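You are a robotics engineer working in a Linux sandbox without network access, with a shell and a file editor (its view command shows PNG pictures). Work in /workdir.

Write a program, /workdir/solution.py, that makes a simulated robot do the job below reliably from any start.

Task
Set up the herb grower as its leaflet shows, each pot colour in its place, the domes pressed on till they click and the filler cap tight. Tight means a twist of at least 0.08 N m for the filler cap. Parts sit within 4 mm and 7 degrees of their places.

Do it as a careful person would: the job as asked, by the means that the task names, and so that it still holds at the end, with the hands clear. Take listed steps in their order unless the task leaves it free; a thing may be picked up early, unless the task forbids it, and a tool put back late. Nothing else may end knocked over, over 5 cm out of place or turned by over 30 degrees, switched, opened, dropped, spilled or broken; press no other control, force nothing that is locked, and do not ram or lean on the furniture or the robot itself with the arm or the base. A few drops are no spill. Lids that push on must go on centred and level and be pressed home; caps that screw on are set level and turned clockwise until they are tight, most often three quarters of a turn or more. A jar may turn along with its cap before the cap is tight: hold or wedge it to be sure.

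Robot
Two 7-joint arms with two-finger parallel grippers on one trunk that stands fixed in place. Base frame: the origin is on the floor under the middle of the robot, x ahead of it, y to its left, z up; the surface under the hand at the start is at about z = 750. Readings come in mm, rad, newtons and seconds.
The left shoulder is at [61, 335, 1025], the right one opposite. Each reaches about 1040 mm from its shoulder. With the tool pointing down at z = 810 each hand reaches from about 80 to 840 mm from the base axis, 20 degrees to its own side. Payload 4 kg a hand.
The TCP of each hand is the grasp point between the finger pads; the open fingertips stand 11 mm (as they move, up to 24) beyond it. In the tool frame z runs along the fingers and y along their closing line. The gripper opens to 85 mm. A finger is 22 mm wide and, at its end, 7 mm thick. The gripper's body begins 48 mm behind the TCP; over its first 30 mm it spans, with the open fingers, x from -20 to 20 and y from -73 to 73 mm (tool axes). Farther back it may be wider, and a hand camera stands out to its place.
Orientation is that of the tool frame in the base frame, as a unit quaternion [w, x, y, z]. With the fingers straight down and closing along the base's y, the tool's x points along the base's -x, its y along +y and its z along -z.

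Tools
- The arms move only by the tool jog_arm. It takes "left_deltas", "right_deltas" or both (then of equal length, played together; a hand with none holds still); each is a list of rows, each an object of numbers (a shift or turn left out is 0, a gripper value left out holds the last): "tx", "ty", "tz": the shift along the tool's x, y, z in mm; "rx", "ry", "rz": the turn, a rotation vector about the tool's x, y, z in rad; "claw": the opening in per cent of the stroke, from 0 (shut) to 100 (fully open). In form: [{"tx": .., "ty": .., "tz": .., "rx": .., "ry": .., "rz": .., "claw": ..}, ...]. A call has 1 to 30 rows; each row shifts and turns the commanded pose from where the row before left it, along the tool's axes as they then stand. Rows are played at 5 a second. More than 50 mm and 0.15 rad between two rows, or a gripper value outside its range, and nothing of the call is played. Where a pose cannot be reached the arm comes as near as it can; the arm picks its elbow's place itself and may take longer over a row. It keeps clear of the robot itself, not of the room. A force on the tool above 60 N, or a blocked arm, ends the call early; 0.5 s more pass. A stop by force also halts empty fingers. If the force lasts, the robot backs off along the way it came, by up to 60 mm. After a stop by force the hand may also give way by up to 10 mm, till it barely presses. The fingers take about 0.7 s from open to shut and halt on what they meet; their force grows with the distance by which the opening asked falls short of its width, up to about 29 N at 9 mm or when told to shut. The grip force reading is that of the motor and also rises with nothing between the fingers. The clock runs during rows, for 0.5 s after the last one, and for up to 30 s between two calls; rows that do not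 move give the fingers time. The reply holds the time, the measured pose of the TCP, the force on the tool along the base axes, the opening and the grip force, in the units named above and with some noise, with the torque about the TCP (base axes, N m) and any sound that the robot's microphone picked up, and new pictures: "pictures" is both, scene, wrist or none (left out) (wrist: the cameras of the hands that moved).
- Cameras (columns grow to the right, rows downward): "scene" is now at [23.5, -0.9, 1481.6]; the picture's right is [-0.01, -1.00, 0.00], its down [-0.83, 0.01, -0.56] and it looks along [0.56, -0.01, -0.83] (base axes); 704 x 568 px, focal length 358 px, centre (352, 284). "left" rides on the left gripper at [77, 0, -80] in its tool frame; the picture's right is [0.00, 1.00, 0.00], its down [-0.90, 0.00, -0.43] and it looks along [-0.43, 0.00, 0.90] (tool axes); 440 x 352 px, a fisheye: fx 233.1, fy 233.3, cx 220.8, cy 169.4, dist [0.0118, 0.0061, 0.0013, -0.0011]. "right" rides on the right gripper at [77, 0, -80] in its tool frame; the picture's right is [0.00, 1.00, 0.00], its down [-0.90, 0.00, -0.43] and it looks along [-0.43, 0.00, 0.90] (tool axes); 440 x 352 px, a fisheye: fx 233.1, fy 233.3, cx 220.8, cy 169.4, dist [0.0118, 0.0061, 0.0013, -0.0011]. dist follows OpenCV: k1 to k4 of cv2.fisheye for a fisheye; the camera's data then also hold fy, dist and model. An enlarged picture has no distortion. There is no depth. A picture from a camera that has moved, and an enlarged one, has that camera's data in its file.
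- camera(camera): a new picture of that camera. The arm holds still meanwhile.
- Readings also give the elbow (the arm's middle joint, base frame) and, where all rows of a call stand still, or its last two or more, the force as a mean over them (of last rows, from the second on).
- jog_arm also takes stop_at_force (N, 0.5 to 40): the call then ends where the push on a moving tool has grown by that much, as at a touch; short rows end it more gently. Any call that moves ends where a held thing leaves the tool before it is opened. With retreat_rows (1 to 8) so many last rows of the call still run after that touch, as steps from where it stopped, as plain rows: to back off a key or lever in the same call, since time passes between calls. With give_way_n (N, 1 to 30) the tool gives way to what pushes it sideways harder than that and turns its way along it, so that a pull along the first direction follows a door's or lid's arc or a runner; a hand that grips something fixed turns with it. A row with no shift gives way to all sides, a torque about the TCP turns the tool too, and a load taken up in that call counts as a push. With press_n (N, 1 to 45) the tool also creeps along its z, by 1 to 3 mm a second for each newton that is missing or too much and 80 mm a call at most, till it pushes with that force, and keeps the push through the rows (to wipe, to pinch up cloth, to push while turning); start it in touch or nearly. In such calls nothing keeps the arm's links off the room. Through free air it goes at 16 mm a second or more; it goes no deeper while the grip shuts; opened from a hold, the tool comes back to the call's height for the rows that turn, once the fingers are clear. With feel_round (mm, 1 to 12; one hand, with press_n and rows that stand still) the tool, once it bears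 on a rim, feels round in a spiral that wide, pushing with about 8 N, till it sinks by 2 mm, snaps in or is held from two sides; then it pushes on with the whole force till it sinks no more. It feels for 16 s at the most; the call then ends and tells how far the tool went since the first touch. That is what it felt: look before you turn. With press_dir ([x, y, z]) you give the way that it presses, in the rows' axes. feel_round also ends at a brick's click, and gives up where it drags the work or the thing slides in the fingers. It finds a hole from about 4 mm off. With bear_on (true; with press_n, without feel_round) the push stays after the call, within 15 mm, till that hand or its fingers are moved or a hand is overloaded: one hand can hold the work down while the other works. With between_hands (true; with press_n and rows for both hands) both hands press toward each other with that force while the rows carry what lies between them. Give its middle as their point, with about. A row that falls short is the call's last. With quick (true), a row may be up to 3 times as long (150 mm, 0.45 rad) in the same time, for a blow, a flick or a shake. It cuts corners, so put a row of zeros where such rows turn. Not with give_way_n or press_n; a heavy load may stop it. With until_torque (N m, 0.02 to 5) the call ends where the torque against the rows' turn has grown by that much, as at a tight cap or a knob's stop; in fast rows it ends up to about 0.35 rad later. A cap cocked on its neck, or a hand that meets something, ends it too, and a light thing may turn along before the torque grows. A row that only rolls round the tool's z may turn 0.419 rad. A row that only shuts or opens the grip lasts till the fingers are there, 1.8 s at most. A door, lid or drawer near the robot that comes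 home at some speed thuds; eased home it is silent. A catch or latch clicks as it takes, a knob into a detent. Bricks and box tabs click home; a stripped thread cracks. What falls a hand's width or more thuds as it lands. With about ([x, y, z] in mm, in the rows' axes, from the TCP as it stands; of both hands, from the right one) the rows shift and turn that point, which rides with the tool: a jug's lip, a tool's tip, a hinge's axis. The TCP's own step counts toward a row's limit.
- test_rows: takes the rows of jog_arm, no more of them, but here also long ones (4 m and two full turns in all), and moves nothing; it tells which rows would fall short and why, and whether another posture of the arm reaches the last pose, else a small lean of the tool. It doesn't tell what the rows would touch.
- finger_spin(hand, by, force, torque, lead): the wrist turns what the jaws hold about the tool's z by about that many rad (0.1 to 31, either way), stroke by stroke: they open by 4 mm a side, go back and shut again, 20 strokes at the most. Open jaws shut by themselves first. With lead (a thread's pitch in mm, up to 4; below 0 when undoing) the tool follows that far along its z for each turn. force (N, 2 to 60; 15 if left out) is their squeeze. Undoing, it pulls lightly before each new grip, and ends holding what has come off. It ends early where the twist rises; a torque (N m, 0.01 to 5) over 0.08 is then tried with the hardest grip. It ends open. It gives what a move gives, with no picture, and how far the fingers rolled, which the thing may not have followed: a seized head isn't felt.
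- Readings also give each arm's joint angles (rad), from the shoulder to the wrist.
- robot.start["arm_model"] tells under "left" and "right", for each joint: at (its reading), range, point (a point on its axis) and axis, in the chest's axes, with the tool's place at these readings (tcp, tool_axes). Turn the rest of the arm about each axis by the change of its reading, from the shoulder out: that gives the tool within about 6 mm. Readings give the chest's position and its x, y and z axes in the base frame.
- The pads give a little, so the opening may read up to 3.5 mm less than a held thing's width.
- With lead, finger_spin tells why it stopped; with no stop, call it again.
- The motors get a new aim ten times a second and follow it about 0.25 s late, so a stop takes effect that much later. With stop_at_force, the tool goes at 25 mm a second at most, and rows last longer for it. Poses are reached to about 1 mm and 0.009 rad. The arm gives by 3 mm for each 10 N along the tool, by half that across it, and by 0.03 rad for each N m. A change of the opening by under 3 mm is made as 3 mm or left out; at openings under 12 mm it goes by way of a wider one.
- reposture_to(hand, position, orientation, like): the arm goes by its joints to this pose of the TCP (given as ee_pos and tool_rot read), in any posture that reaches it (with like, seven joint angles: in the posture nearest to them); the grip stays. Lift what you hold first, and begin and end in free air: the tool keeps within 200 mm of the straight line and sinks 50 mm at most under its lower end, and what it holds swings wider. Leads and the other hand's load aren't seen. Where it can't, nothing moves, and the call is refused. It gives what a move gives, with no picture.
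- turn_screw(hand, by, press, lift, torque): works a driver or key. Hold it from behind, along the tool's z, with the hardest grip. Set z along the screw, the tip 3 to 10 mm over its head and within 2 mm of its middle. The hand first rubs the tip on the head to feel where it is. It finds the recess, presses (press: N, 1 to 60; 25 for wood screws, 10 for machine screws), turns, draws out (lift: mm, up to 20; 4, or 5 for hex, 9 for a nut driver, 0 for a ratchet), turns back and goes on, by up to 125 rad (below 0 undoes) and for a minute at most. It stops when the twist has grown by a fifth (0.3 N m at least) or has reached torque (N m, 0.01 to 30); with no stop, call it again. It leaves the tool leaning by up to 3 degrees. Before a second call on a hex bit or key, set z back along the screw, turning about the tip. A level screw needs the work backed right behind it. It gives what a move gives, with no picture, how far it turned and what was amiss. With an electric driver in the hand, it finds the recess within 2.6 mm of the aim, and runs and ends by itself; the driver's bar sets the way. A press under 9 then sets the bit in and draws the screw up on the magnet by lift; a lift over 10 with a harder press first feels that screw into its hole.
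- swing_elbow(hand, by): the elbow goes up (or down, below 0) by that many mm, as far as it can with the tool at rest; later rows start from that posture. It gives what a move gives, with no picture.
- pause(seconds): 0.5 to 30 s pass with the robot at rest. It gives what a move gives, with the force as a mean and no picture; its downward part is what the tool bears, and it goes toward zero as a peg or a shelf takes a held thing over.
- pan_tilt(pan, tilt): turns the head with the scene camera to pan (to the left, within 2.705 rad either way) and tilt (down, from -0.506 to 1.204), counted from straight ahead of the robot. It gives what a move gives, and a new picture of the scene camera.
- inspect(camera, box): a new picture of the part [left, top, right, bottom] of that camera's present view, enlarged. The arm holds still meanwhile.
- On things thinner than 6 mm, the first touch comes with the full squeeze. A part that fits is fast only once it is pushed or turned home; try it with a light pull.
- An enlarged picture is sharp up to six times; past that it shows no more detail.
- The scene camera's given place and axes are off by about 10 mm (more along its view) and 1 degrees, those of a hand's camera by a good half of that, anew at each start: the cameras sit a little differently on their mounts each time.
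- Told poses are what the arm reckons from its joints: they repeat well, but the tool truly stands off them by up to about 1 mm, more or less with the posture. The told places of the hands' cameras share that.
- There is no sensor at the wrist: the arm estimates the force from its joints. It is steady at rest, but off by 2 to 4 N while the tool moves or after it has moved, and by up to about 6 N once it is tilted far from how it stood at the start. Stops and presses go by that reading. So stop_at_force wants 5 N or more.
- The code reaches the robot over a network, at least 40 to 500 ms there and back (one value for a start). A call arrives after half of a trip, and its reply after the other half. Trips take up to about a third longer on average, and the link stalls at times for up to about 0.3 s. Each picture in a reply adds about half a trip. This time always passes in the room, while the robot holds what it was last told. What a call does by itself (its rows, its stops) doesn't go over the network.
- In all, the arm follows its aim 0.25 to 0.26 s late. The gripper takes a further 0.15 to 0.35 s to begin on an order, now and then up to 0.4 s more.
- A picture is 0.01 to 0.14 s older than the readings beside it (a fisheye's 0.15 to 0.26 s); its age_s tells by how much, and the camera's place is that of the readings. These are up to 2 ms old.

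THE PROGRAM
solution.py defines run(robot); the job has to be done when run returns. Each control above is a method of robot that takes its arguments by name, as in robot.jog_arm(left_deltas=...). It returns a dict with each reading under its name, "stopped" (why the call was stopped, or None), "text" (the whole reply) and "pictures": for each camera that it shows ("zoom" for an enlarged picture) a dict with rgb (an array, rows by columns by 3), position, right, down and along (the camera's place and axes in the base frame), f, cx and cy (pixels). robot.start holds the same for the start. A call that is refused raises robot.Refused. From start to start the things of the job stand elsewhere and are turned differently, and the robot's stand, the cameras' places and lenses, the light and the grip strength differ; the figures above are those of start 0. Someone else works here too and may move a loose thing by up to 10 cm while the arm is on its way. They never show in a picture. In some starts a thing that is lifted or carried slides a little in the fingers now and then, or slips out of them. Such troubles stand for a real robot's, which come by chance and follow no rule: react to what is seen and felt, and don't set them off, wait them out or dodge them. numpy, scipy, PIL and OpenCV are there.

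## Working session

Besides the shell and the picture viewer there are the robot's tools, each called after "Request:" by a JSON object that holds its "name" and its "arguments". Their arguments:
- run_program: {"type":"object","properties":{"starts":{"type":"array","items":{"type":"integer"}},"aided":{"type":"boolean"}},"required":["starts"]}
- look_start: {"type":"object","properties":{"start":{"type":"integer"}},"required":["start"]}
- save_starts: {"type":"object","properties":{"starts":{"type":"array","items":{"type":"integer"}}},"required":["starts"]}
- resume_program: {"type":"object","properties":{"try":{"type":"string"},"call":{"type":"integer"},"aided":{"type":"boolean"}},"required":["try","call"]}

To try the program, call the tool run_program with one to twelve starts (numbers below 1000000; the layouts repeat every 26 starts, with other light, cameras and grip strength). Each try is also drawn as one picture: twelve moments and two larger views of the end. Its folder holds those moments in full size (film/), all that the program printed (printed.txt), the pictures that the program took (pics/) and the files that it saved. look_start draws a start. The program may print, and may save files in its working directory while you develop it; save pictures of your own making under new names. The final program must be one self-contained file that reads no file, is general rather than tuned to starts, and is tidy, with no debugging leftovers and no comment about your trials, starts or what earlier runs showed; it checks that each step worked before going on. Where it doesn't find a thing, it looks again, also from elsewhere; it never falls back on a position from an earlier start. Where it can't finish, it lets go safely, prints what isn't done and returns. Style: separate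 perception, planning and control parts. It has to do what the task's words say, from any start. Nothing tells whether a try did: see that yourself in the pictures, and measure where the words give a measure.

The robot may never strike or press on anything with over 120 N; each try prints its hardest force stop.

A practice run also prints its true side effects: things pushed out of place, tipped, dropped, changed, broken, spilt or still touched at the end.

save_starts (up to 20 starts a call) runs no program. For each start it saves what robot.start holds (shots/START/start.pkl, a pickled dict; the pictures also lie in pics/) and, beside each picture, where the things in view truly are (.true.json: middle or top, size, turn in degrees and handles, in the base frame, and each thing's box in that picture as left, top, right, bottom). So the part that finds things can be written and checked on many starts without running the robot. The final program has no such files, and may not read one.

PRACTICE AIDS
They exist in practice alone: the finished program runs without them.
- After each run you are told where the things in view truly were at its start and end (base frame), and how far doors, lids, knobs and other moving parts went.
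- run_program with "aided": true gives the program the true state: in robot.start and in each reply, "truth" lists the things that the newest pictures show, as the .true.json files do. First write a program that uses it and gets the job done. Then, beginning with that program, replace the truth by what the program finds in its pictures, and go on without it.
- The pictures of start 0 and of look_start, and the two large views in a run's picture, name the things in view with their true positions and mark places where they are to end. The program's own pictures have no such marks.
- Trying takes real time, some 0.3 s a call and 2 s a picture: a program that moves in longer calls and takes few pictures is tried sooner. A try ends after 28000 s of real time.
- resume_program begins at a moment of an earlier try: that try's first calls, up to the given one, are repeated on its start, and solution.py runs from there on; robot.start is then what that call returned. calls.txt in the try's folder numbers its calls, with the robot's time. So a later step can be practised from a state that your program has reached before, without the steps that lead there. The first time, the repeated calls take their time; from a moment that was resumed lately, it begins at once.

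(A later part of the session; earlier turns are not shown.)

```bash
cd /workdir; sed -n 400,769p dev/p2_perception.py
```

```text
        self.border = int(kind.size * self.scale) + 8
        like = view.likeness(kind.colour)
        if kind.size < 100:
            like = cv2.morphologyEx(like, cv2.MORPH_CLOSE, disc(2.5 * scale))
        self.like = self._shrunk(like, 0)
        self.known = self._shrunk((~(view.blind | view.cover(covers, 2))).astype(np.float32), 0)
        self.like *= self.known

    def _shrunk(self, image, outside):
        small = cv2.resize(image, None, fx=self.shrink, fy=self.shrink, interpolation=cv2.INTER_AREA)
        return cv2.copyMakeBorder(small, *[self.border] * 4, cv2.BORDER_CONSTANT, value=outside)

    def _project(self, points):
        return (self.view.project(points) + 0.5) * self.shrink - 0.5 + self.border

    def _unproject(self, pixel, z):
        return self.view.unproject((pixel - self.border + 0.5) / self.shrink - 0.5, z)

    def _silhouette(self, pose):
        """The part's mask, and the pixel at which that mask begins."""
        marks = [self._project(patch) for patch in self.kind.patches(pose)]
        corner = np.floor(np.vstack(marks).min(0)).astype(int) - 5
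        size = np.minimum(np.ceil(np.vstack(marks).max(0)).astype(int) + 6 - corner, 400)
        mask = np.zeros(size[::-1], np.uint8)
        for mark in marks:
            fill(mask, mark - corner)
        for upper, _ in self.kind.holes:
            fill(mask, self._project(pose(upper)) - corner, 0)
        return mask, corner

    def _match(self, pose, reach):
        """Slides the silhouette by up to `reach` pixels; gives the best score and the pose there."""
        mask, corner = self._silhouette(pose)
        low = np.maximum(corner - reach, 0)
        high = np.minimum(corner + mask.shape[::-1] + reach, self.like.shape[::-1])
        if np.any(high - low < mask.shape[::-1]) or not mask.any():
            return 0.0, pose
        window = np.s_[low[1]:high[1], low[0]:high[0]]
        like, unknown = self.like[window], 1 - self.known[window]
        inner = mask.astype(np.float32)
        ring = cv2.dilate(inner, disc(4)) - inner
        scores = (cv2.matchTemplate(like + 0.5 * unknown, inner / inner.sum(), cv2.TM_CCORR)
                  - cv2.matchTemplate(like + 0.1 * unknown, ring / ring.sum(), cv2.TM_CCORR))
        _, score, _, at = cv2.minMaxLoc(scores)
        middle = np.vstack(self.kind.patches(pose)).mean(0)
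        return score, pose.shifted(self._unproject(self._project(middle) + low + at - corner, middle[2]) - middle)

    def _candidates(self, pixel, attitude):
        steps = 1 if self.kind.is_round and abs(attitude[2, 2]) > 0.9 else 24 if self.kind.is_round else 90
        for yaw in np.arange(steps) * 2 * np.pi / steps:
            pose = resting(self.kind, attitude, yaw, (0, 0), self.floor)
            middle = np.vstack(self.kind.patches(pose)).mean(0)
            yield pose.shifted(self._unproject(pixel, middle[2]) - middle)

    def _best(self, pixel, reach):
        best = (0.0, None)
        for rank, attitude in enumerate(self.kind.rests):
            _, pose = max((self._match(pose, reach) for pose in self._candidates(pixel, attitude)), key=lambda m: m[0])
            score, pose = self._match(pose, 3)
            best = max(best, (score - 0.03 * bool(rank), pose), key=lambda m: m[0])
            if best[0] > 0.85:
                break
        return best

    def find(self):
        """The parts of this kind that the view shows."""
        things = []
        count, labels, stats, _ = cv2.connectedComponentsWithStats((self.like > 0.5).astype(np.uint8))
        for label in range(1, count):
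            for _ in range(3):
                pixels = np.argwhere((labels == label) & (self.like > 0.5))[:, ::-1]
                if len(pixels) < 20:
                    break
                area = self._silhouette(next(self._candidates(pixels.mean(0), self.kind.rests[0])))[0].sum()
                if not 0.3 < len(pixels) / max(area, 1) < 5:
                    break
                reach = int(max(5, np.ptp(pixels, axis=0).max() * (0.2 if len(pixels) < 1.3 * area else 0.5)))
                score, pose = self._best(pixels.mean(0), reach)
                if score < 0.45:
                    break
                things.append(Thing(self.kind, pose, score))
                used = np.zeros(self.like.shape, np.uint8)
                for mark in self.kind.marks:
                    fill(used, self._project(pose(mark)))
                used = cv2.dilate(used, disc(1)) > 0
                self.like[used], self.known[used] = 0, 0
        return things


def colour_match(view, thing, covers):
    """How much more a part's silhouette has of the part's colour than the ring around it."""
    inner = view.cover(thing.kind.patches(thing.pose))
    inner &= ~view.cover([thing.pose(upper) for upper, _ in thing.kind.holes])
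    ring = view.cover(thing.solids(), 6 * view.scale(thing.middle)) & ~view.cover(thing.solids(), 1)
    clear = ~view.blind & ~view.cover(solids_of(covers))
    like = view.likeness(thing.kind.colour)
    inside, around = (like[mask & clear].sum() / max(10, np.sum(mask & clear)) for mask in (inner, ring))
    return inside - 0.7 * around


def shows_peat(view, pot):
    """Whether the bare top of a plug shows in a pot."""
    spot = view.cover([pot.pose(lathe([(10, POT_FLOOR + PLUG.height)]))])
    return view.likeness('peat')[spot].sum() > 0.25 * spot.sum()


# ---- The tank, and the cameras' mounts as measured on it --------------------------------------

def tank_rim(view, near, reach, yaws):
    """The tank within `reach` of a place, by the thin light line of its rim; None if it doesn't show.

    Its rim is sought at several heights, since the camera may be nearer or farther than it is told to be.
    """
    cell, best = 1.5, (0.2, None)
    steps = np.arange(-reach - 150, reach + 150, cell)
    xs, ys = np.meshgrid(near[0] + steps, near[1] + steps)
    for floor in TABLE + np.arange(-21, 22, 7 if reach < 100 else 14):
        pixels = view.project(np.stack([xs, ys, np.full_like(xs, floor + TANK_RIM)], -1))
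        light = sample(np.log(view.rgb[..., 2] + 6), pixels)
        line = ramp(cv2.morphologyEx(light, cv2.MORPH_TOPHAT, disc(4)), 0.02, 0.12) * view.holds(pixels)
        line = cv2.GaussianBlur((line * sample(view.likeness('grey'), pixels)).astype(np.float32), (0, 0), 1.2)
        for yaw in yaws:
            template = np.zeros((200, 200), np.float32)
            corners = flat_pose(0, 0, 0, yaw)(plate((-73.2, 73.2), (-118.2, 118.2), 0))[[0, 1, 3, 2], :2] / cell + 100
            cv2.polylines(template, [np.round(corners).astype(np.int32)], True, 1.0)
            _, score, _, at = cv2.minMaxLoc(cv2.matchTemplate(line, template / template.sum(), cv2.TM_CCORR))
            if score > best[0]:
                best = (score, Thing(TANK, flat_pose(xs[0, at[0] + 100], ys[at[1] + 100, 0], floor, yaw), score))
    return best[1]


def sight_tank(view, near, reach, yaws):
    """The tank as one view shows it, scored by how well its shape fits; None if it doesn't show."""
    seen = tank_rim(view, near, reach, yaws)
    if seen:
        seen.pose, seen.score = fit([view], seen, (5, 5, 10, 0.015, 0.015, 0.02), 5.0)
    return seen if seen and seen.score > 0.75 else None


def find_tank(views):
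    """The tank as the best of some views from above shows it; None if none does."""
    tanks = filter(None, (sight_tank(view, view.eye().p, 260, np.arange(-30, 31, 2) * DEG) for view in views))
    tank = max(tanks, key=lambda thing: thing.score, default=None)
    return tank and Thing(TANK, flat_pose(*tank.pose.p[:2], TABLE, bearing(tank.pose.R[:, 0])))


def solve_mounts(edges, tank):
    """Sets the tank's pose and the cameras' mounts to suit its edges in some views, each a little off by itself."""
    cameras = list({e.view.camera.name: e.view.camera for e in edges}.values())
    sigma = np.r_[30, 30, 0.3, 0.05, np.tile(np.repeat([6, 0.012], 3), len(cameras)),
                  np.tile(np.repeat([0.7, 0.0014], 3), len(edges))]

    def posed(x):
        return tank.pose.moved(np.r_[x[:3], 0, 0, x[3]], tank.pose.p)

    def misses(x):
        pose, mounts = posed(x), x[4:].reshape(-1, 6)
        return np.concatenate([e.misses(pose, mounts[cameras.index(e.view.camera)] + own)
                               for e, own in zip(edges, mounts[len(cameras):])])

    x = np.zeros(len(sigma))
    for tolerance in (100, 3, 1):
        x = robust_solve(misses, x, sigma, tolerance)
    tank.pose = posed(x)
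    for camera, mount in zip(cameras, x[4:].reshape(-1, 6)):
        camera.mount = mount


def calibrate(views, tank):
    """Learns the tank's pose and the mounts of the cameras from some views; gives the views that bear them out."""
    yaws = bearing(tank.pose.R[:, 0]) + np.arange(-3, 3.1, 1.5) * DEG
    sightings = [(view, sight_tank(view, tank.middle, 40, yaws)) for view in views]
    edges = [Edges(view, TANK, seen.pose, (), 2.0) for view, seen in sightings if seen]
    for _ in range(2):
        if edges:
            solve_mounts(edges, tank)
        fits = [(view, *fit([view], tank, (3, 3, 3, 0.01, 0.01, 0.02))) for view in views if share_shown(view, tank) > 0.4]
        edges = [Edges(view, TANK, pose, (), 2.0) for view, pose, quality in fits
                 if quality > 0.75 and length(pose(TANK.middle) - tank.middle) < 6]
    return [e.view for e in edges]


# ---- What is on the table ------------------------------------------------------------------

CELL, MAP_CORNER, MAP_SHAPE = 2.0, np.array([100.0, -900.0]), (520, 900)
SURE = 0.62                                     # the score from which a sighting is trusted
TALLEST = 330.0                                 # the height taken for what no view sees past


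def overlap(a, b):
    """Whether two things would have to share the same room."""
    if RACK in (a.kind, b.kind) and (a.kind.is_round or b.kind.is_round):
        return False
    if length(a.middle - b.middle) > 0.7 * (a.kind.size + b.kind.size):
        return False
    return any(other.depth_of(np.vstack([thing.pose(thing.kind.skin)] + [s.mean(0) for s in thing.solids()])).max() > 2.2
               for thing, other in ((a, b), (b, a)))


def paint(things, grow=0):
    """A map of the table with the height of some things."""
    heights = np.full(MAP_SHAPE, TABLE, np.float32)
    for solid in sorted(solids_of(things), key=lambda solid: solid[:, 2].max()):
        fill(heights, (solid[:, :2] - MAP_CORNER)[:, ::-1] / CELL, float(solid[:, 2].max()))
    return cv2.dilate(heights, disc(grow / CELL)) if grow else heights


class Bench:
    """What is known of the table: the grower so far, the loose parts, and the heights of all else."""

    def __init__(self, tank):
        self.tank = tank
        self.built = [tank]
        self.loose = []
        self.doubts = []                        # the sightings that a close look did not bear out
        self.clutter = np.full(MAP_SHAPE, TABLE, np.float32)

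    def things(self, but=None):
        return [thing for thing in self.built + self.loose if thing is not but]

    def credit(self, thing):
        return thing.score - 0.15 * sum(doubt.kind is thing.kind and length(doubt.middle - thing.middle) < 40
                                        for doubt in self.doubts)

    def parts(self, kind):
        """The loose parts of a kind; of more sightings than the kit has parts, the surest ones."""
        left = kind.count - sum(thing.kind is kind for thing in self.built)
        seen = [thing for thing in self.loose if thing.kind is kind and self.credit(thing) > 0.42]
        return sorted(seen, key=self.credit, reverse=True)[:left]

    def missing(self, kind):
        """How many parts of a kind are neither mounted nor known to lie anywhere."""
        return kind.count - len(self.parts(kind)) - sum(thing.kind is kind for thing in self.built)

    def accounts_for_all(self, held):
        """Whether the place of every part is known, but for one of this kind in the hand."""
        return all(self.missing(kind) <= (kind is held) for kind in KINDS if kind is not RACK)

    def move_grower(self, old, new):
        """Slides and turns the whole grower on the table, such that one of its parts goes from one pose to another."""
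        twist = np.r_[(new.p - old.p)[:2], 0, 0, 0, bearing(new.R @ old.R[0])]
        for thing in self.built:
            thing.pose = thing.pose.moved(twist, old.p)

    def track_grower(self, view, added=(), far=False):
        """Follows the grower, with some parts just added, to where a view shows it; tells whether it does show it."""
        things = [*self.built, *added]
        base, covers = things[:2][-1], things[2:]
        thing = Thing(base.kind.seated, base.pose)
        pose, quality = fit([view], thing, (2, 2, 0, 0, 0, 0.01), 4.0, covers=covers)
        if quality <= 0.7 or far:
            reach, step = (112, 4) if far else (24, 2)
            pose, quality = seek(view, thing, reach, step, np.arange(-15, 16) * step * DEG / 2, covers)
        if quality > 0.7:
            self.move_grower(base.pose, pose)
        return quality > 0.7

    def floor(self, thing):
        """The height of what a thing stands on."""
        if thing.bottom > TABLE + TANK_RIM:
            return self.built[:2][-1].pose.p[2] + DECK_TOP
        for rack in self.parts(RACK):
            if thing.kind.is_round and rack.depth_of(np.r_[thing.middle[:2], TABLE + RACK_PLATE / 2]) > 0:
                return TABLE + RACK_PLATE
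        return TABLE

    def _judge(self, views, thing, shown=0.7):
        """Fits a thing anew to the views that show it well, and scores it; None if there are none."""
        views = [view for view in views if share_shown(view, thing, self.built) > shown]
        if not views:
            return None
        pose, edges = fit_resting(views, thing, 5.0, self.built)
        thing = Thing(thing.kind, pose)
        beside = [other for other in self.built if other.top > thing.middle[2]]
        colour = np.mean([colour_match(view, thing, beside) for view in views])
        thing.score = (edges + colour) / 2 - 0.06 * (abs(thing.pose.R[2] - thing.kind.rests[0][2]).max() > 0.3)
        return thing

    def _recheck(self, views, thing):
        """A known thing as some views show it now; a glimpse at the border only tells that it is still there."""
        seen = self._judge(views, thing)
        central = any(view.holds(view.project(thing.middle), 0.2 * view.shape[0]) for view in views)
        return seen if seen and (central or seen.score < 0.4) else thing

    def notice(self, views):
        """Brings the loose things up to date with what some views show."""
        covers = solids_of(self.built)
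        for kind in KINDS:
            if sum(thing.kind is kind for thing in self.built) == kind.count:
                continue
            sightings = [self._recheck(views, thing) for thing in self.loose if thing.kind is kind]
            for view in views:
                for thing in Finder(view, kind, TABLE, covers).find():
                    if not any(other.score > 0.7 and length(thing.middle - other.middle) < 8 for other in sightings):
                        thing.pose = thing.pose.shifted(Z * (self.floor(thing) - TABLE))
                        sightings += filter(None, [self._judge(views, thing)])
            others = [thing for thing in self.loose if thing.kind is not kind]
            self.loose = []
            for thing in sorted(others + sightings, key=lambda thing: -thing.score):
                if thing.score > 0.5 and thing.middle[0] > 260 and not any(overlap(thing, other) for other in self.things()):
                    self.loose.append(thing)
        self.clutter[paint(self.sure_things(), 12) > TABLE] = TABLE

    def spot_on_deck(self, views, kind):
        """A part, roughly placed, where views of the deck show its colour and no mounted part accounts for that."""
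        places = self.built[1].pose(box(np.arange(-80, 81, 4), np.arange(-124, 125, 4), DECK_TOP + np.arange(0, 41, 5)))
        alike, votes = solids_of(thing for thing in self.built if thing.kind is kind), []
        for view in views:
            scale = view.scale(places.mean(0))
            like = view.likeness(kind.colour) * ~view.cover(alike, 3 * scale)
            votes.append(sample(cv2.GaussianBlur(like, (0, 0), 6 * scale), view.project(places)[None])[0])
        votes = np.mean(votes, axis=0)
        return Thing(kind, Pose(places[votes.argmax()] - kind.middle)) if votes.max() > 0.4 else None

    def _rests_near(self, thing):
        """The ways for a round part to rest flat on what is under it that are near to its pose."""
        axis, floor = thing.pose.R[:, 2], self.floor(thing)
        return [Thing(thing.kind, resting(thing.kind, rest, bearing(axis), thing.middle, floor))
                for rest in thing.kind.rests[:2] + [turn(Y * np.pi)]
                if abs(angle_between(axis, Z) - angle_between(rest[:, 2], Z)) < 15 * DEG and thing.bottom < floor + 10]

    def _is_propped(self, thing):
        """Whether something known touches a part from the side or from below, so that it may well be askew."""
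        points = thing.pose(thing.kind.skin)
        touched = any(-3 < other.depth_of(points).max() < 4 for other in self.things() if other.kind is not thing.kind
                      or length(other.middle - thing.middle) > 20)
        return touched and thing.bottom > TABLE - 3

    def study(self, views, thing):
        """Replaces a round part by what views from several sides show of it; gives None if they don't bear it out."""
        kind, options = thing.kind, []
        self.loose = [other for other in self.loose if other is not thing]
        free = [Thing(kind, pose) for pose in fit_free(views, thing, self.built)]
        flat = [rest for guess in free + [thing] for rest in self._rests_near(guess)]
        askew = [guess for guess in free if self._is_propped(guess) or abs(guess.bottom - TABLE) < 3]
        for guess in flat + askew:
            seen = self._judge(views, guess, 0.4)
            if seen and not any(length(seen.middle - other.middle) < 15 for other in self.built):
                options.append((seen.score - (0 if guess in flat else 0.04 if self._is_propped(guess) else 0.12), seen))
        merit, seen = max(options, key=lambda option: option[0], default=(0, None))
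        if merit < SURE - 0.04:
            self.doubts.append(thing)
            return None
        self.loose = [other for other in self.loose if other.score > 0.8 and other.kind is not kind
                      or not overlap(seen, other)] + [seen]
        return seen

    def sure_things(self):
        return self.built + [thing for kind in KINDS for thing in self.parts(kind) if thing.score > SURE]

    def carve(self, views):
        """Maps the unknown things: they stand where no view sees the table, as high as no view sees past them."""
        known = solids_of(self.sure_things())
        cells = np.stack(np.meshgrid(*(np.arange(1, n, 2) for n in MAP_SHAPE), indexing='ij'), -1) * CELL + MAP_CORNER
        heights, seen = np.full(cells.shape[:2], TALLEST, np.float32), np.zeros(cells.shape[:2], bool)
        for view in views:
            other = ~((view.likeness('wood') > 0.4) | view.cover(known, 5))
            other = cv2.morphologyEx(other.astype(np.uint8), cv2.MORPH_OPEN, disc(2))
            other = cv2.morphologyEx(other, cv2.MORPH_CLOSE, disc(10)).astype(np.float32)
            blind = view.blind.astype(np.float32)
            for height in (0, 160, 200, 240, 280):
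                pixels = view.project(np.dstack([cells, np.full(heights.shape, TABLE + max(height, 4))]))
                shown = view.holds(pixels) & (sample(blind, pixels) < 0.5)
                heights[shown & (sample(other, pixels) < 0.5) & (heights > height)] = height
                seen |= shown & (height == 0)
        table = np.zeros(heights.shape, np.uint8)
        fill(table, np.argwhere(cv2.erode((heights == 0).astype(np.uint8), disc(4)))[:, ::-1])
        heights[~(seen & (table > 0)) & (cells[..., 0] < self.tank.middle[0] + 200)] = 0
        heights = cv2.morphologyEx(heights, cv2.MORPH_OPEN, disc(1))
        self.clutter = TABLE + cv2.resize(heights, MAP_SHAPE[::-1], interpolation=cv2.INTER_NEAREST)
```

```bash
cd /workdir; cat dev/p3_planning.py
```

```text
# ======================================================================================
# Planning
# ======================================================================================

SHOULDER = np.array([60.0, 330.0, 1025.0])      # the left one; the right arm is the left one's mirror image
UPPER_ARM, FOREARM, WRIST_TO_TCP = 420.8, 314.4, 309.5
JOINT_LIMITS = np.array([3.05, 2.2, 3.05, 2.53, 3.05, 2.04, 3.05])
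DOWN = np.diag([1.0, -1.0, -1.0])
TILTS = np.arange(-60, 61, 5) * DEG
CRAMPED = 30.0                                  # the cost of reaching into room that no view has shown to be free


def pointing(yaw, tilt=0.0):
    """A tool orientation with the camera toward `yaw`, and the fingers swung from straight down toward it."""
    return turn(Z * yaw) @ turn(-Y * tilt) @ DOWN


def posture(side, pose):
    """The joint angles for a tool pose with the elbow up and a little out, and the wrist's place from the shoulder."""
    mirror = np.array([1, side, 1])
    R = pose.R * mirror * mirror[:, None]
    wrist = pose.p * mirror - WRIST_TO_TCP * R[:, 2] - SHOULDER
    span, line = min(length(wrist), UPPER_ARM + FOREARM - 1), unit(wrist)
    along = (span ** 2 + UPPER_ARM ** 2 - FOREARM ** 2) / (2 * span)
    up = turn(-line * 20 * DEG) @ unit(Z - line * line[2])
    elbow = line * along + up * np.sqrt(max(0.0, UPPER_ARM ** 2 - along ** 2))
    q1, q2 = -bearing(elbow), angle_between(elbow, Z)
    upper = turn(-Z * q1) @ turn(Y * q2)
    forearm = upper.T @ (line * span - elbow)
    q3, q4 = bearing(forearm), angle_between(forearm, Z)
    rest = (upper @ turn(Z * q3) @ turn(Y * q4)).T @ R @ np.diag([-1, -1, 1])
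    return np.array([q1, q2, q3, q4, bearing(rest[:, 2]), angle_between(rest[:, 2], Z),
                     np.arctan2(rest[2, 1], -rest[2, 0])]), wrist


def strain(side, pose):
    """How awkward a tool pose is for an arm; infinite out of its reach."""
    joints, wrist = posture(side, pose)
    span, spare = length(wrist), (JOINT_LIMITS - abs(joints))[[1, 3, 5, 6]]
    if span > 712 or spare.min() < 0.08 or wrist[0] < 90:
        return np.inf
    return float(1.5 * ramp(span, 660, 712) + ramp(spare, 0.5, 0.08).sum() + ramp(wrist[0], 220, 90)
                 + 0.6 * ramp(abs(joints[4]), 1.2, 2.4) + 0.6 * ramp(joints[5], 0.5, 0.1)
                 + 0.1 * abs(joints[6]) + ramp(-wrist[1], 200, 700))


class Relief:
    """The heights of what the hand has to keep clear of."""

    def __init__(self, bench, but=None):
        self._things = paint(bench.things(but))
        self._all = np.maximum(self._things, bench.clutter)
        self._grown = {}

    def depth(self, points, margin, clutter=True):
        """How far some points have to rise to be above all that is within `margin` of them sideways."""
        if (margin, clutter) not in self._grown:
            self._grown[margin, clutter] = cv2.dilate(self._all if clutter else self._things, disc(margin / CELL))
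        cells = np.clip(np.round((points[:, :2] - MAP_CORNER) / CELL).astype(int), 0, np.array(MAP_SHAPE) - 1)
        return float((self._grown[margin, clutter][cells[:, 0], cells[:, 1]] - points[:, 2]).max())

    def crowding(self, points):
        """The cost of the hand's being this near to things; infinite where it would touch a known one."""
        if self.depth(points, 2, clutter=False) > 0:
            return np.inf
        return float(sum(weight * ramp(self.depth(points, margin), 0, 6)
                         for margin, weight in ((2, CRAMPED), (6, 2), (14, 0.7))))


# ---- Grasps ----------------------------------------------------------------------------

def stances(thing, grip):
    """The yaws of the tool that suit a grip, each with the point that the fingers then go to."""
    point, axis = thing.pose(grip.point), thing.pose.R[:, 2]
    if grip.axis is None and abs(axis[2]) > 0.99:
        return [(yaw, point) for yaw in np.arange(0, 360, 15) * DEG]
    closing = np.cross(axis, Z) if grip.axis is None else thing.pose.R @ grip.axis
    if abs(closing[2]) > 0.4:
        return []
    play = plate((-10 * DEG, 0, 10 * DEG), (-6, 0, 6), 0) if grip.axis is Z else np.zeros((1, 3))
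    return [(bearing(closing) + quarter + askew, point + aside * unit(np.cross(closing, Z)))
            for quarter in (-np.pi / 2, np.pi / 2) for askew, aside, _ in play]


def grasps(thing, grips):
    """The tool poses at which a part can be taken where it lies, each with its grip."""
    for grip in grips:
        height = thing.pose(grip.point)[2]
        lowest = max(height - grip.depth, thing.bottom + 1.5)
        for yaw, point in stances(thing, grip) if height > thing.middle[2] - 13 else ():
            for tilt in TILTS:
                R = pointing(yaw, tilt)
                tip = point + 10 * R[:, 2]
                tip[2] = lowest + 11 * abs(np.sin(tilt))
                yield grip, Pose(tip - tip_reach(grip.width) * R[:, 2], R)


def sight_cost(tool, kind, tip):
    """The cost of a held part's tip being hard to see: behind the fingers, out of the picture, or seen end on."""
    eye = tool @ CAMERA
    _, down, ahead = eye.inverse()(tip)
    below = np.arctan2(down, ahead)
    return float(6 * ramp(below, 18 * DEG, 28 * DEG) + 4 * ramp(-below, 26 * DEG, 40 * DEG)
                 + (kind.height / 110) ** 4 * ramp(angle_between(eye.p - tip, Z), 20 * DEG, 8 * DEG))


def lean(tool):
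    return angle_between(tool.R[:, 2], -Z)


def spin(side, tool):
    """How far the hand is turned about its fingers from having its camera on the side away from the shoulder."""
    camera = turn_onto(tool.R[:, 2], -Z) @ tool.R[:, 0]
    return wrap(bearing(camera) - bearing(tool.p - SHOULDER * (1, side, 1)))


class Plan:
    """How one hand takes a part and brings it to a seat."""

    def __init__(self, side, grip, pick, gap, origin, seat, symmetry, drop, cost):
        self.side, self.grip, self.pick, self.seat = side, grip, pick, seat
        self.origin = origin                    # the pose in which the part lies
        self.gap = gap                          # the opening on the way down to the part
        self.symmetry = symmetry                # which of the part's equivalent poses it ends in
        self.drop = drop                        # how far above its seat it is let go
        self.cost = cost


RELEASE = 11.0                                  # how much wider than a part the fingers open to leave it


def plan_picks(thing, grips, relief, sides=(1, -1), failed=()):
    """The ways to take a part, as (cost, side, grip, tool pose, opening), the best first."""
    picks = []
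    for grip, tool in grasps(thing, grips):
        strains = {side: strain(side, tool) for side in sides}
        if min(strains.values()) == np.inf:
            continue
        gaps = [min(STROKE, grip.width + spare) for spare in (26, 12)]
        crowding, gap = min((relief.crowding(tool(hand_skin(gap, grip.width))) + extra, gap)
                            for gap, extra in zip(gaps, (0, 0.4)))
        for side in sides:
            if crowding + strains[side] < np.inf:
                cost = (strains[side] + strain(side, tool.shifted(Z * 90))) / 2 + crowding
                off_middle = abs(tool.R[:, 0] @ (thing.pose(grip.point) - thing.middle))
                cost += 3 * sum(side == plan.side and length(tool.p - plan.pick.p) < 25
                                and length(turn_vector(tool.R @ plan.pick.R.T)) < 35 * DEG for plan in failed)
                picks.append((cost + 1.2 * lean(tool) + off_middle / 60, side, grip, tool, gap))
    return sorted((pick for pick in picks if pick[0] < np.inf), key=lambda pick: pick[0])


def placing_cost(side, grip, tool, seat, relief):
    """The cost of bringing a part to its seat with the tool ending thus, and the height to let it go at."""
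    hover = tool.shifted(Z * (seat.entry + 25))
    cost = (strain(side, tool) + strain(side, hover)) / 2
    if cost == np.inf or seat.push and (not grip.firm or seat.kind is CAP and lean(tool) > 3 * DEG):
        return np.inf, 0.0
    points = tool(hand_skin(grip.width + RELEASE, grip.width))
    drop = max(0.0, relief.depth(points, 2, clutter=False) + (1.5 if seat.drop else 0.01))
    if drop > seat.drop + 0.5:
        return np.inf, 0.0
    if seat.carrier:
        cost += sight_cost(tool, seat.kind, seat.pose.p)
    return cost + relief.crowding(points + Z * drop) + 0.03 * drop, drop


def plan_move(thing, seat, picks, relief):
    """The best of some picks from which a part can be brought to a seat; None if there is none."""
    best, placings = None, {}
    for pick_cost, side, grip, pick, gap in picks:
        if best and pick_cost >= best.cost:
            break
        hold = thing.pose.inverse() @ pick
        for symmetry in thing.kind.symmetries:
            tool = seat.pose @ symmetry @ hold
            if lean(tool) > 66 * DEG:
                continue
            key = (side, grip, tuple(np.round(tool.p)), tuple(np.round(tool.R, 1).flat))
            if key not in placings:
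                placings[key] = placing_cost(side, grip, tool, seat, relief)
            cost, drop = placings[key]
            cost += pick_cost + 0.6 * lean(tool) + 0.1 * abs(spin(side, tool) - spin(side, pick))
            if cost < (best.cost if best else np.inf):
                best = Plan(side, grip, pick, gap, thing.pose, seat, symmetry, drop, cost)
    return best


def free_spots(thing, attitude, relief, middle_y):
    """Roomy poses on the near part of the table to put a part down in, the handiest first."""
    kind, spots = thing.kind, []
    for yaw in [0.0] if kind.is_round and attitude[2, 2] > 0.9 else np.arange(0, 360, 30) * DEG:
        for x in np.arange(380, 701, 40):
            for y in np.arange(-400, 401, 40) + middle_y:
                pose = resting(kind, attitude, yaw, (x, y), TABLE)
                points = pose(kind.skin) * (1, 1, 0) + Z * (TABLE + 1)
                if points[:, 0].min() > 340 and abs(points[:, 1] - middle_y).max() < 440 and relief.depth(points, 14) < 0:
                    spots.append((length(thing.middle[:2] - (x, y)) + 250 * (relief.depth(points, 40) > 0), pose))
    return [pose for _, pose in sorted(spots, key=lambda spot: spot[0])]


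def plan_detour(thing, attitude, seat, picks, relief, middle_y):
    """The best way to put a part down in an attitude, for a second grasp to take it on: its total cost, and its plan."""
    best, tried = (np.inf, None), []
    for pose in free_spots(thing, attitude, relief, middle_y):
        if any(length(pose.p - other.p) < 110 and np.allclose(pose.R, other.R) for other in tried):
            continue
        tried.append(pose)
        first = plan_move(thing, Seat(thing.kind, None, pose, drop=0 if attitude is thing.kind.rests[0] else 15),
                          picks, relief)
        if first:
            moved = Thing(thing.kind, pose)
            second = plan_move(moved, seat, plan_picks(moved, moved.kind.grips, relief), relief)
            best = min(best, (first.cost / 2 + (second.cost if second else 15) + 1, first), key=lambda way: way[0])
        if best[0] < 3 + len(tried) * (0.7 if thing.kind.is_round else 0.1) or len(tried) > (70 if best[1] else 24):
            break
    return best


def plan_part(thing, seat, bench, put_down_before, failed, sides=(1, -1)):
    """A plan that brings a part to its seat, or else to a spot where it lies better; None if there is none."""
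    kind, relief, best = thing.kind, Relief(bench, but=thing), (np.inf, None)
    for grips in (kind.grips, kind.spare_grips):
        picks = plan_picks(thing, grips, Relief(bench), sides, failed)
        direct = plan_move(thing, seat, picks, relief)
        if direct and direct.cost < (CRAMPED if put_down_before else 4.5):
            return direct
        if direct and direct.cost < best[0]:
            best = direct.cost, direct
        for attitude in kind.rests[:2]:
            if picks and picks[0][0] / 2 + 2 < best[0]:
                best = min(best, plan_detour(thing, attitude, seat, picks, relief, bench.tank.middle[1]),
                           key=lambda way: way[0])
            if best[0] < 9:
                return best[1]
    return best[1]


# ---- Routes ----------------------------------------------------------------------------

CRUISE = TABLE + 95                             # an empty hand keeps above any part, known or not


def turned_between(side, start, goal, share):
    """The orientation part way between two tool poses, such that the wrist never turns the wrong way round."""
    swings = [turn_onto(-Z, pose.R[:, 2]) for pose in (start, goal)]
    yaws = [spin(side, pose) + bearing(pose.p - SHOULDER * (1, side, 1)) for pose in (start, goal)]
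    swing = turn((1 - share) * turn_vector(swings[0]) + share * turn_vector(swings[1]))
    return swing @ pointing((1 - share) * yaws[0] + share * yaws[1])


def track(side, start, goal, vias):
    """Tool poses from start to goal by way of some places; the tool turns on the longest leg."""
    corners = [start.p[:2], *vias, goal.p[:2]]
    legs = [length(b - a) for a, b in zip(corners, corners[1:])]
    turning = abs(spin(side, goal) - spin(side, start)) + angle_between(start.R[:, 2], goal.R[:, 2])
    poses, longest = [start], int(np.argmax(legs))
    for index, (a, b) in enumerate(zip(corners, corners[1:])):
        steps = int(np.ceil(max(legs[index] / 20, turning / 0.15 if index == longest else 0, 0.1)))
        for share in np.arange(1, steps + 1) / steps:
            R = turned_between(side, start, goal, share if index == longest else float(index > longest))
            poses.append(Pose((*(a + share * (b - a)), 0), R))
    return poses


def arch(heights):
    """The lowest course over some heights that rises and falls only once, and not too steeply."""
    steps = abs(np.arange(len(heights)) - np.arange(len(heights))[:, None])
    heights = (heights - 30 * np.maximum(steps - 1, 0)).max(1)
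    return np.minimum(np.maximum.accumulate(heights), np.maximum.accumulate(heights[::-1])[::-1])


def plan_route(side, start, goal, points, relief, low=False):
    """Tool poses that lead up, across and down, with the points of the hand and its load clear of everything.

    A low route follows what is on the table, so that a load has not far to fall.
    """
    routes = []
    for limit in (np.inf, 680, 560):
        vias = [np.array([limit, end.p[1]]) for end in (start, goal) if end.p[0] > limit + 20]
        if limit < np.inf and not vias:
            continue
        poses = track(side, start, goal, vias)
        needed = 20 + np.array([pose.p[2] + relief.depth(pose(points), 14, clutter=min(
            length((pose.p - end.p)[:2]) for end in (start, goal)) > 30) for pose in poses])
        if low:
            heights = arch(np.r_[start.p[2], needed, goal.p[2]])[1:-1]
        else:
            cruise = CRUISE - min((points @ pose.R[2]).min() for pose in poses) if len(poses) > 4 else 0
            heights = np.linspace(*(max(end.p[2], cruise, *needed) for end in (start, goal)), len(poses))
        poses = [Pose((*pose.p[:2], z), pose.R) for pose, z in zip(poses, heights)]
        cost = heights.mean() + 3 * len(poses) + 100 * sum(strain(side, pose) == np.inf for pose in poses)
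        routes.append((cost, poses + [goal]))
    return min(routes, key=lambda route: route[0])[1]


def hover_pose(goal, load, seat, points, relief):
    """A tool pose over a seat, drawn back from the camera's side until the seat shows past the held part."""
    width = np.ptp(np.vstack(seat.mouth.marks + [upper for upper, _ in seat.mouth.holes]), axis=0).max()
    mouth = seat.pose.p + lathe([(min(20, width / 2), seat.entry)], sides=12)
    back = -unit(goal.R[:, 0] * (1, 1, 0))
    for shift in (0, 15, 30, 45):
        rise = max(relief.depth(goal(points) + back * share * shift, 4) for share in (0, 0.5, 1))
        by = Z * max(seat.entry + 25, rise + 14) + back * shift
        if Thing(load.kind, load.pose.shifted(by)).hides((goal.shifted(by) @ CAMERA).p, mouth).mean() < 0.45:
            break
    return goal.shifted(by)


def offsets(goal, radius):
    """Level shifts of this length all round a goal, first those along the line of sight, which is judged worst."""
    ahead = radius * unit(goal.R[:, 0] * (1, 1, 0))
    angles = np.linspace(0, np.pi, int(np.ceil(1.7 * radius)), endpoint=False)
    return [sign * turn(Z * angle) @ ahead for angle in angles for sign in (-1, 1)] or [ahead]


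def viewpoint(R, point, distance):
    """The tool pose of this orientation whose camera has a point straight ahead at this distance."""
    return Pose(point - R @ CAMERA((0, 0, distance)), R)


def plan_view(side, point, wanted, distance, bench, taken=()):
    """A safe tool pose in reach from which a point is in plain sight, in an orientation near the wanted one.

    It sees the point from another side than the views already taken.
    """
    relief, options = Relief(bench), []
    ring = point + lathe([(12, -8), (12, 12)], sides=6)
    covers = [thing for thing in bench.things() if 30 < length(thing.middle - point) < 200 and thing.top > point[2]]
    for R in [wanted] + [pointing(yaw * DEG, tilt * DEG) for yaw in range(0, 360, 30) for tilt in (0, 12, 25, 40, 55)]:
        pose = viewpoint(R, point, distance)
        rise = max(0.0, relief.depth(pose(hand_skin(STROKE, STROKE)), 14) + 20)
        pose = pose.shifted(Z * rise)
        cost = strain(side, pose) + length(turn_vector(R @ wanted.T)) + rise / 40
        if cost < np.inf:
            eye = (pose @ CAMERA).p
            hidden = np.any([thing.hides(eye, ring) for thing in covers] + [np.zeros(len(ring))], axis=0).mean()
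            cost += sum(4 * ramp(angle_between(eye - point, view.eye().p - point), 40 * DEG, 10 * DEG) for view in taken)
            options.append((cost + 6 * hidden + 3 * ramp(angle_between(eye - point, Z), 35 * DEG, 70 * DEG), pose))
    return min(options, key=lambda option: option[0], default=(0, None))[1]
```

```bash
cd /workdir; cat dev/p4_control.py
```

```text
# ======================================================================================
# Control
# ======================================================================================

class Trouble(Exception):
    """Something did not go as planned."""


class OutOfReach(Trouble):
    """An arm cannot get to a pose."""


class Slipped(Trouble):
    """A part has left the fingers."""


class Hand:
    """One arm with its gripper and camera. Each move starts from the pose that was last read."""

    def __init__(self, robot, name):
        self.robot, self.name = robot, name
        self.side = 1 if name == 'left' else -1
        self.lens = robot.start['pictures'][name]
        self.camera = Camera(name, self.lens['rgb'])
        self.kind = None                        # the kind of the part that it holds,
        self.hold = Pose()                      # that part's pose in the tool frame,
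        self.grip = None                        # where it has hold of it,
        self.axes = np.eye(3)                   # and which ways were level and up as it took it
        self.sounds = ''                        # what has been heard since this was last emptied
        self.parked = False
        self._read(robot.start)

    def _read(self, reply):
        w, x, y, z = reply[self.name + '_tool_rot']
        self.pose = Pose(reply[self.name + '_ee_pos'], Rotation.from_quat([x, y, z, w]).as_matrix())
        self.gap = reply[self.name + '_finger_gap']
        self.force = np.array(reply[self.name + '_ft_force'])
        self.joints = np.array(reply[self.name + '_joint angles'])
        self.reply = reply
        return reply

    def _call(self, control, **arguments):
        try:
            reply = getattr(self.robot, control)(**arguments)
        except self.robot.Refused as refusal:
            raise Trouble(f'{control} was refused: {refusal}') from refusal
        self.sounds += str(reply.get('heard', ''))
        return reply

    @property
    def load(self):
        return Thing(self.kind, self.pose @ self.hold)

    def points(self, gap):
        """Points on the hand, opened this far, and on what it holds, in the tool frame."""
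        if self.kind:
            return np.vstack([hand_skin(self.grip.width, self.grip.width), self.hold(self.kind.skin)])
        gap = min(STROKE, 10 * np.ceil(gap / 10))
        return hand_skin(gap, gap)

    def _rows(self, poses, stride=None, swing=0.13):
        """The rows that lead through some poses, in steps of at most `stride` mm and `swing` rad if so asked."""
        if stride:
            poses = self._paced(poses, stride, swing)
        steps = [a.inverse() @ b for a, b in zip([self.pose] + poses, poses)]
        return [dict(zip(('tx', 'ty', 'tz', 'rx', 'ry', 'rz'), map(float, np.r_[step.p, turn_vector(step.R)])))
                for step in steps]

    def _paced(self, poses, stride, swing):
        poses = [self.pose] + poses
        twists = [np.r_[b.p - a.p, turn_vector(b.R @ a.R.T)] for a, b in zip(poses, poses[1:])]
        times = np.cumsum([0] + [max(length(t[:3]) / stride, length(t[3:]) / swing, 1e-6) for t in twists])
        paced = []
        for time in np.linspace(0, times[-1], int(np.ceil(times[-1])) + 1)[1:]:
            leg = min(np.searchsorted(times, time), len(twists)) - 1
            share = (time - times[leg]) / (times[leg + 1] - times[leg])
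            paced.append(poses[leg].moved(twists[leg] * share, poses[leg].p))
        return paced

    def _jog(self, rows, **options):
        """Plays rows; tells whether they were stopped early, and raises Slipped if the load is lost."""
        self.parked = False
        for first in range(0, len(rows), 30):
            reply = self._read(self._call('jog_arm', **{self.name + '_deltas': rows[first:first + 30]}, **options))
            if self.kind and (self.gap < 0.65 * self.grip.width or 'left the tool' in (reply['stopped'] or '')):
                name, self.kind = self.kind.name, None
                raise Slipped(f'the {name} left the fingers')
            if reply['stopped']:
                return True
        return False

    def reaches(self, poses):
        picked = [poses[i] for i in np.unique(np.linspace(0, len(poses) - 1, 30).round().astype(int))]
        return 'fall short' not in self._call('test_rows', **{self.name + '_deltas': self._rows(picked)})['text']

    def follow(self, poses, gap=None):
        """Goes through some poses in free air and comes to rest, with the fingers at `gap` if it is given."""
        rows = self._rows(poses, 22 if self.kind else 45) + [{'tz': 0.0}] * 2
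        if gap is not None:
            rows[0]['claw'] = 100 * gap / STROKE
        if self._jog(rows):
            raise Trouble(f'the {self.name} arm was stopped: {self.reply["stopped"]}')

    def rise(self, by):
        self.follow([self.pose.shifted(Z * by)])

    def feel_to(self, target, stride=4.0, expected=-np.inf):
        """Goes down to a pose unless it meets something on the way; tells whether it did.

        The force reading drifts, so a touch above the height at which one is expected has to be felt twice.
        """
        touch = np.inf
        for _ in range(5):
            over = Pose((*target.p[:2], max(target.p[2], self.pose.p[2] - 1)), target.R)
            if not self._jog(self._rows([over, target], stride), stop_at_force=7):
                return False
            if self.pose.p[2] < expected or self.pose.p[2] > touch - 1.5:
                break
            touch, stride = self.pose.p[2], min(stride, 2.5)
        return True

    def press(self, force, **options):
        """Presses straight down with a force."""
        self._jog([{'tz': 0.0}] * 5, press_n=force, press_dir=list(self.pose.R.T @ -Z), **options)

    def relax(self):
        """Takes the push off what the hand bears on."""
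        if self.force[2] > 8:
            self._jog(self._rows([self.pose.shifted(Z * (self.force[2] - 4) / 3.3)]) + [{'tz': 0.0}] * 2)

    def set_gap(self, gap):
        self._jog([{'claw': 100 * min(gap, STROKE) / STROKE}])

    def grasp(self, thing, grip):
        """Shuts the fingers on a part; tells whether they have got something as wide as it."""
        self.set_gap(0)
        if not 0.82 * grip.width < self.gap < grip.width + 3:
            return False
        self.kind, self.grip, self.hold = thing.kind, grip, self.pose.inverse() @ thing.pose
        self.hold.p[1] -= self.hold(grip.point)[1]
        up = unit(self.pose.R[2] * (1, 0, 1))
        self.axes = np.c_[np.cross(Y, up), Y, up]
        return True

    def release(self):
        self.kind = None
        self.set_gap(self.grip.width + RELEASE)

    def screw(self, by, torque):
        """Turns what it holds clockwise; gives how far it went, and whether the twist rose to this torque."""
        self.kind = None
        reply = self._read(self._call('finger_spin', hand=self.name, by=by, force=25, torque=torque, lead=CAP_PITCH))
        return reply['fingers rolled'], 'twist' in (reply['stopped'] or '')

    def unscrew(self):
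        """Turns what it holds anticlockwise until that has come off, and has hold of it again."""
        kind, self.kind = self.kind, None
        self._read(self._call('finger_spin', hand=self.name, by=-18, force=25, lead=-CAP_PITCH))
        self.set_gap(0)
        self.kind = kind

    def reposture(self, pose):
        """Goes to a pose high in free air by the joints, ending with the elbow up and the wrist unwound."""
        x, y, z, w = Rotation.from_matrix(pose.R).as_quat()
        self._read(self._call('reposture_to', hand=self.name, position=pose.p.tolist(), orientation=[w, x, y, z],
                              like=posture(self.side, pose)[0].tolist()))

    def _pixel(self, points):
        """Where some points are in the fisheye picture."""
        local = (self.pose @ CAMERA).inverse()(points)
        angle = np.arctan2(np.linalg.norm(local[:, :2], axis=1), local[:, 2])
        return unit(local[:, :2]) * angle[:, None] * self.lens['f'] + (self.lens['cx'], self.lens['cy'])

    def look(self, points=None, half=120):
        """A view of some points, or else of the middle of the fisheye picture, `half` pixels to each side."""
        middle = np.array([self.lens['cx'], self.lens['cy']])
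        if points is not None:
            pixels = np.clip(self._pixel(points), middle - (185, 168), middle + (185, 168))
            middle, half = (pixels.min(0) + pixels.max(0)) / 2, np.ptp(pixels, axis=0) / 2
        corners = np.r_[np.maximum(middle - half, 0), np.minimum(middle + half, self.lens['rgb'].shape[1::-1])]
        picture = self._call('inspect', camera=self.name, box=corners.tolist())['pictures']['zoom']
        return View(picture, self.camera, [self.pose(solid) for solid in finger_solids(self.gap)])
```

```bash
cd /workdir; sed -n 1,240p dev/p5_job.py
```

```text
# ======================================================================================
# The job
# ======================================================================================

def around(point, radius):
    return point + radius * np.vstack([np.eye(3), -np.eye(3)])


class Job:
    def __init__(self, robot):
        self.hands = {hand.side: hand for hand in (Hand(robot, 'left'), Hand(robot, 'right'))}
        self.bench = None
        self.seats = leaflet()
        self.failed = []                        # the plans for the present step that came to nothing
        self.grower_found = False               # whether the grower has been looked for anew in this step

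    # ---- Getting about ---------------------------------------------------------------------

    @staticmethod
    def home(hand):
        return Pose((420, 520 * hand.side, 1080), pointing(0, 10 * DEG))

    def route(self, hand, goal, gap):
        points = hand.points(max(hand.gap, gap or 0))
        if self.bench is None:
            return [goal]
        low = bool(hand.kind) and self.bench.accounts_for_all(hand.kind)
        return plan_route(hand.side, hand.pose, goal, points, Relief(self.bench), low)

    def go(self, hand, goal, gap=None):
        """Takes a hand to a pose over whatever is in the way, with the other hand parked."""
        other = self.hands[-hand.side]
        if not other.parked:
            self.park(other)
        self._travel(hand, goal, gap)

    def _travel(self, hand, goal, gap):
        route = self.route(hand, goal, gap)
        if not hand.reaches(route):
            self.unwind(hand, goal)
            route = self.route(hand, goal, gap)
            if not hand.reaches(route):
                raise OutOfReach(f'the {hand.name} arm does not reach {goal.p.round()}')
        hand.follow(route, gap)

    def unwind(self, hand, toward):
        """Gives an arm a fresh posture, high over the near part of the table, for going on toward a pose."""
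        route = self.route(hand, Pose((min(hand.pose.p[0], 540), hand.pose.p[1], 1060), hand.pose.R), None)
        while len(route) > 1 and not hand.reaches(route):
            route = route[:len(route) // 2]
        hand.follow(route)
        goal = Pose((480, np.clip(toward.p[1], *sorted((50 * hand.side, 520 * hand.side))), 1080), toward.R)
        hand.reposture(goal if strain(hand.side, goal) < 2 else self.home(hand))

    def park(self, hand):
        self._travel(hand, self.home(hand), None)
        if abs(hand.joints - posture(hand.side, hand.pose)[0]).max() > 1.2:
            hand.reposture(self.home(hand))
        hand.parked = True

    # ---- Looking ---------------------------------------------------------------------------

    def sweep(self, hand, shift=0):
        """Views from above of one hand's half of the table."""
        views = []
        for x, y in ((430, 440), (720, 440), (720, 150), (430, 150)):
            self.go(hand, Pose((x, (y + shift) * hand.side, 1150), pointing(0, 25 * DEG)), STROKE)
            views.append(hand.look(half=125))
        return views

    def circle(self, hand, tank, turned=0):
        """Views of the tank from three sides."""
        views = []
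        for yaw, tilt, distance in ((-75, 5, 230), (-10, 40, 210), (60, 10, 230)):
            R = pointing((yaw + turned) * hand.side * DEG, tilt * DEG)
            self.go(hand, viewpoint(R, tank.pose((0, 0, TANK_RIM)), distance))
            views.append(hand.look(half=150))
        return views

    def survey(self):
        """Finds the tank, learns on it how the hand cameras sit, and maps the table."""
        for hand in self.hands.values():
            hand.reposture(self.home(hand))
            hand.parked = True
        for shift, turned in ((0, 0), (-70, 25), (50, -20)):
            overhead = [view for hand in self.hands.values() for view in self.sweep(hand, shift)]
            tank = find_tank(overhead)
            if tank:
                self.bench = Bench(tank)
                close = [view for side in (-1, 1) for view in self.circle(self.hands[side], tank, turned)]
                cameras = [view.camera for view in calibrate(overhead + close, tank)]
                if all(cameras.count(hand.camera) >= 3 for hand in self.hands.values()):
                    self.bench.notice(overhead)
                    self.bench.carve(overhead)
                    self.seats[0].part = tank
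                    return
        raise Trouble('the tank cannot be made out')

    def look_at(self, hand, point, R, distance, half=120, taken=()):
        """A view of a point from about this far, with the hand in about this orientation."""
        pose = plan_view(hand.side, point, R, distance, self.bench, taken)
        if pose is None:
            raise OutOfReach(f'the {hand.name} hand cannot get to see {point.round()}')
        self.go(hand, pose, STROKE)
        return hand.look(half=half)

    def study(self, thing, views=(), hand=None):
        """A round part as views from three sides show it, some of them at hand; None if it isn't there."""
        hand, views = hand or self.hands[1 if thing.middle[1] > self.bench.tank.middle[1] else -1], list(views)
        while len(views) < 3:
            views.append(self.look_at(hand, thing.middle, hand.pose.R if views else pointing(0), 180, 100, views))
        return self.bench.study(views, thing)

    def search(self, kind):
        """Looks over the whole table again, from new places, until a part of this kind shows."""
        for shift in (60, -70):
            for hand in self.hands.values():
                self.bench.notice(self.sweep(hand, shift))
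            if self.bench.parts(kind):
                return
        raise Trouble(f'no {kind.name} is in sight')

    def search_deck(self, hand, kind):
        """Looks at the deck from three sides for a round part that has fallen on it."""
        views = []
        for _ in range(3):
            views.append(self.look_at(hand, self.bench.built[1].middle, pointing(0, 20 * DEG), 280, 135, views))
            self.bench.track_grower(views[-1])
        thing = self.bench.spot_on_deck(views, kind)
        if thing:
            self.study(thing, hand=hand)

    def find_grower(self, hand):
        """Looks for the grower from high above where it was."""
        for yaw, tilt in ((0, 15), (-60, 5), (60, 5)):
            view = self.look_at(hand, self.bench.tank.pose((0, 0, TANK_RIM)), pointing(yaw * DEG, tilt * DEG), 350, 135)
            if self.bench.track_grower(view, far=True):
                self.grower_found = True
                return
        raise Trouble('the grower cannot be made out')

    # ---- Taking a part ---------------------------------------------------------------------

    def choose(self, seat, put_down_before):
        """A loose part for a seat, and a plan for it; if none seems to offer a grasp, they get a closer look."""
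        if not self.bench.parts(seat.kind):
            self.search(seat.kind)
        parts = sorted(self.bench.parts(seat.kind), key=lambda part: length(part.middle - seat.pose.p))
        sure = [part for part in parts if self.bench.credit(part) > SURE]
        doubtful = [part for part in parts if part not in sure]
        cramped = None
        for thing in chain(sure, map(self.study, doubtful + sure) if seat.kind.is_round else doubtful):
            plan = thing and plan_part(thing, seat, self.bench, put_down_before, self.failed)
            if plan and plan.cost < CRAMPED:
                return thing, plan
            cramped = (thing, plan) if plan else cramped
        if cramped:
            return cramped
        raise Trouble(f'no grasp on a {seat.kind.name} is free')

    def confirm(self, hand, thing, R):
        """A part as it shows from close by; if it is gone, None, and a wider look is taken."""
        view = self.look_at(hand, thing.middle, R, 150 + thing.kind.size * 0.8)
        self.bench.notice([view])
        for part in self.bench.loose:
            if part.kind is thing.kind and length(part.middle - thing.middle) < 20:
                plain = share_shown(view, part, self.bench.built) > 0.7 and part.score > SURE
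                if part.kind.is_round and not (plain and part.upright and not self.failed
                                               and fit_resting([view], part, 3.0, self.bench.built)[1] > 0.8):
                    part = self.study(part, [view], hand)
                    plain = part is not None
                if plain:
                    return part
                break
        self.bench.doubts.append(thing)
        self.bench.notice([self.look_at(hand, thing.middle, R, 330)])
        return None

    def take(self, seat, put_down_before):
        """Picks up a part for a seat; gives the hand and its plan."""
        for _ in range(8):
            thing, plan = self.choose(seat, put_down_before)
            hand = self.hands[plan.side]
            try:
                thing = self.confirm(hand, thing, plan.pick.R)
                closer = thing and plan_part(thing, seat, self.bench, put_down_before, self.failed, (hand.side,))
                plan = closer or plan
                if closer and self.grasp(hand, thing, plan):
                    return hand, plan
            except OutOfReach as trouble:
                print(f'Trying another way: {trouble}.')
            self.failed.append(plan)
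        raise Trouble(f'no {seat.kind.name} could be picked up')

    def is_still_there(self, hand, thing):
        """Whether a part is where it is taken to be, as seen from just above it."""
        view = hand.look(thing.pose(thing.kind.skin * 1.15))
        pose, quality = fit_resting([view], thing, 3.0, self.bench.things(but=thing))
        return quality > (0.42 if thing.kind.is_round else 0.33) and length(pose(thing.kind.middle) - thing.middle) < 4.5

    def grasp(self, hand, thing, plan):
        """Comes down over a part and grips it; tells whether that worked."""
        tips = plan.pick(hand_skin(plan.gap, plan.grip.width))[:, 2].min()
        over = plan.pick.shifted(Z * (thing.top + 14 - tips))
        unseen = Relief(self.bench).depth(over(hand_skin(plan.gap, plan.grip.width)), 2)
        self.go(hand, over.shifted(Z * max(0.0, unseen + 8)), plan.gap)
        if unseen > -8 and hand.feel_to(over):
            print(f'Something is in the way to the {thing.kind.name}.')
            hand.rise(50)
            return False
        if not self.is_still_there(hand, thing):
            print(f'The {thing.kind.name} is not where it was.')
            return False
        low_enough = plan.pick.p[2] + 3
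        if not hand.feel_to(plan.pick, expected=low_enough) or hand.pose.p[2] < low_enough:
            if hand.grasp(thing, plan.grip):
                self.bench.loose.remove(thing)
                return True
            hand.set_gap(plan.gap)
        print(f'The fingers missed the {thing.kind.name}.')
        hand.rise(50)
        return False

    def put_down(self, hand, pose, drop=0.0):
        """Sets the held part down to lie in this pose, letting go of it this far above."""
        goal = pose @ hand.hold.inverse()
        self.go(hand, goal.shifted(Z * (drop + 15)))
        hand.feel_to(goal.shifted(Z * (drop or -8)), 2.5, expected=goal.p[2] + 2)
        self.bench.loose.append(Thing(hand.kind, hand.load.pose.shifted(Z * (goal.p[2] - hand.pose.p[2]))))
        hand.release()
        hand.rise(40)

    # ---- Mounting it -----------------------------------------------------------------------

    @staticmethod
    def check_hold(hand, view):
        """Measures how the part sits between the fingers; tells whether it has slid far."""
        before = hand.load
```

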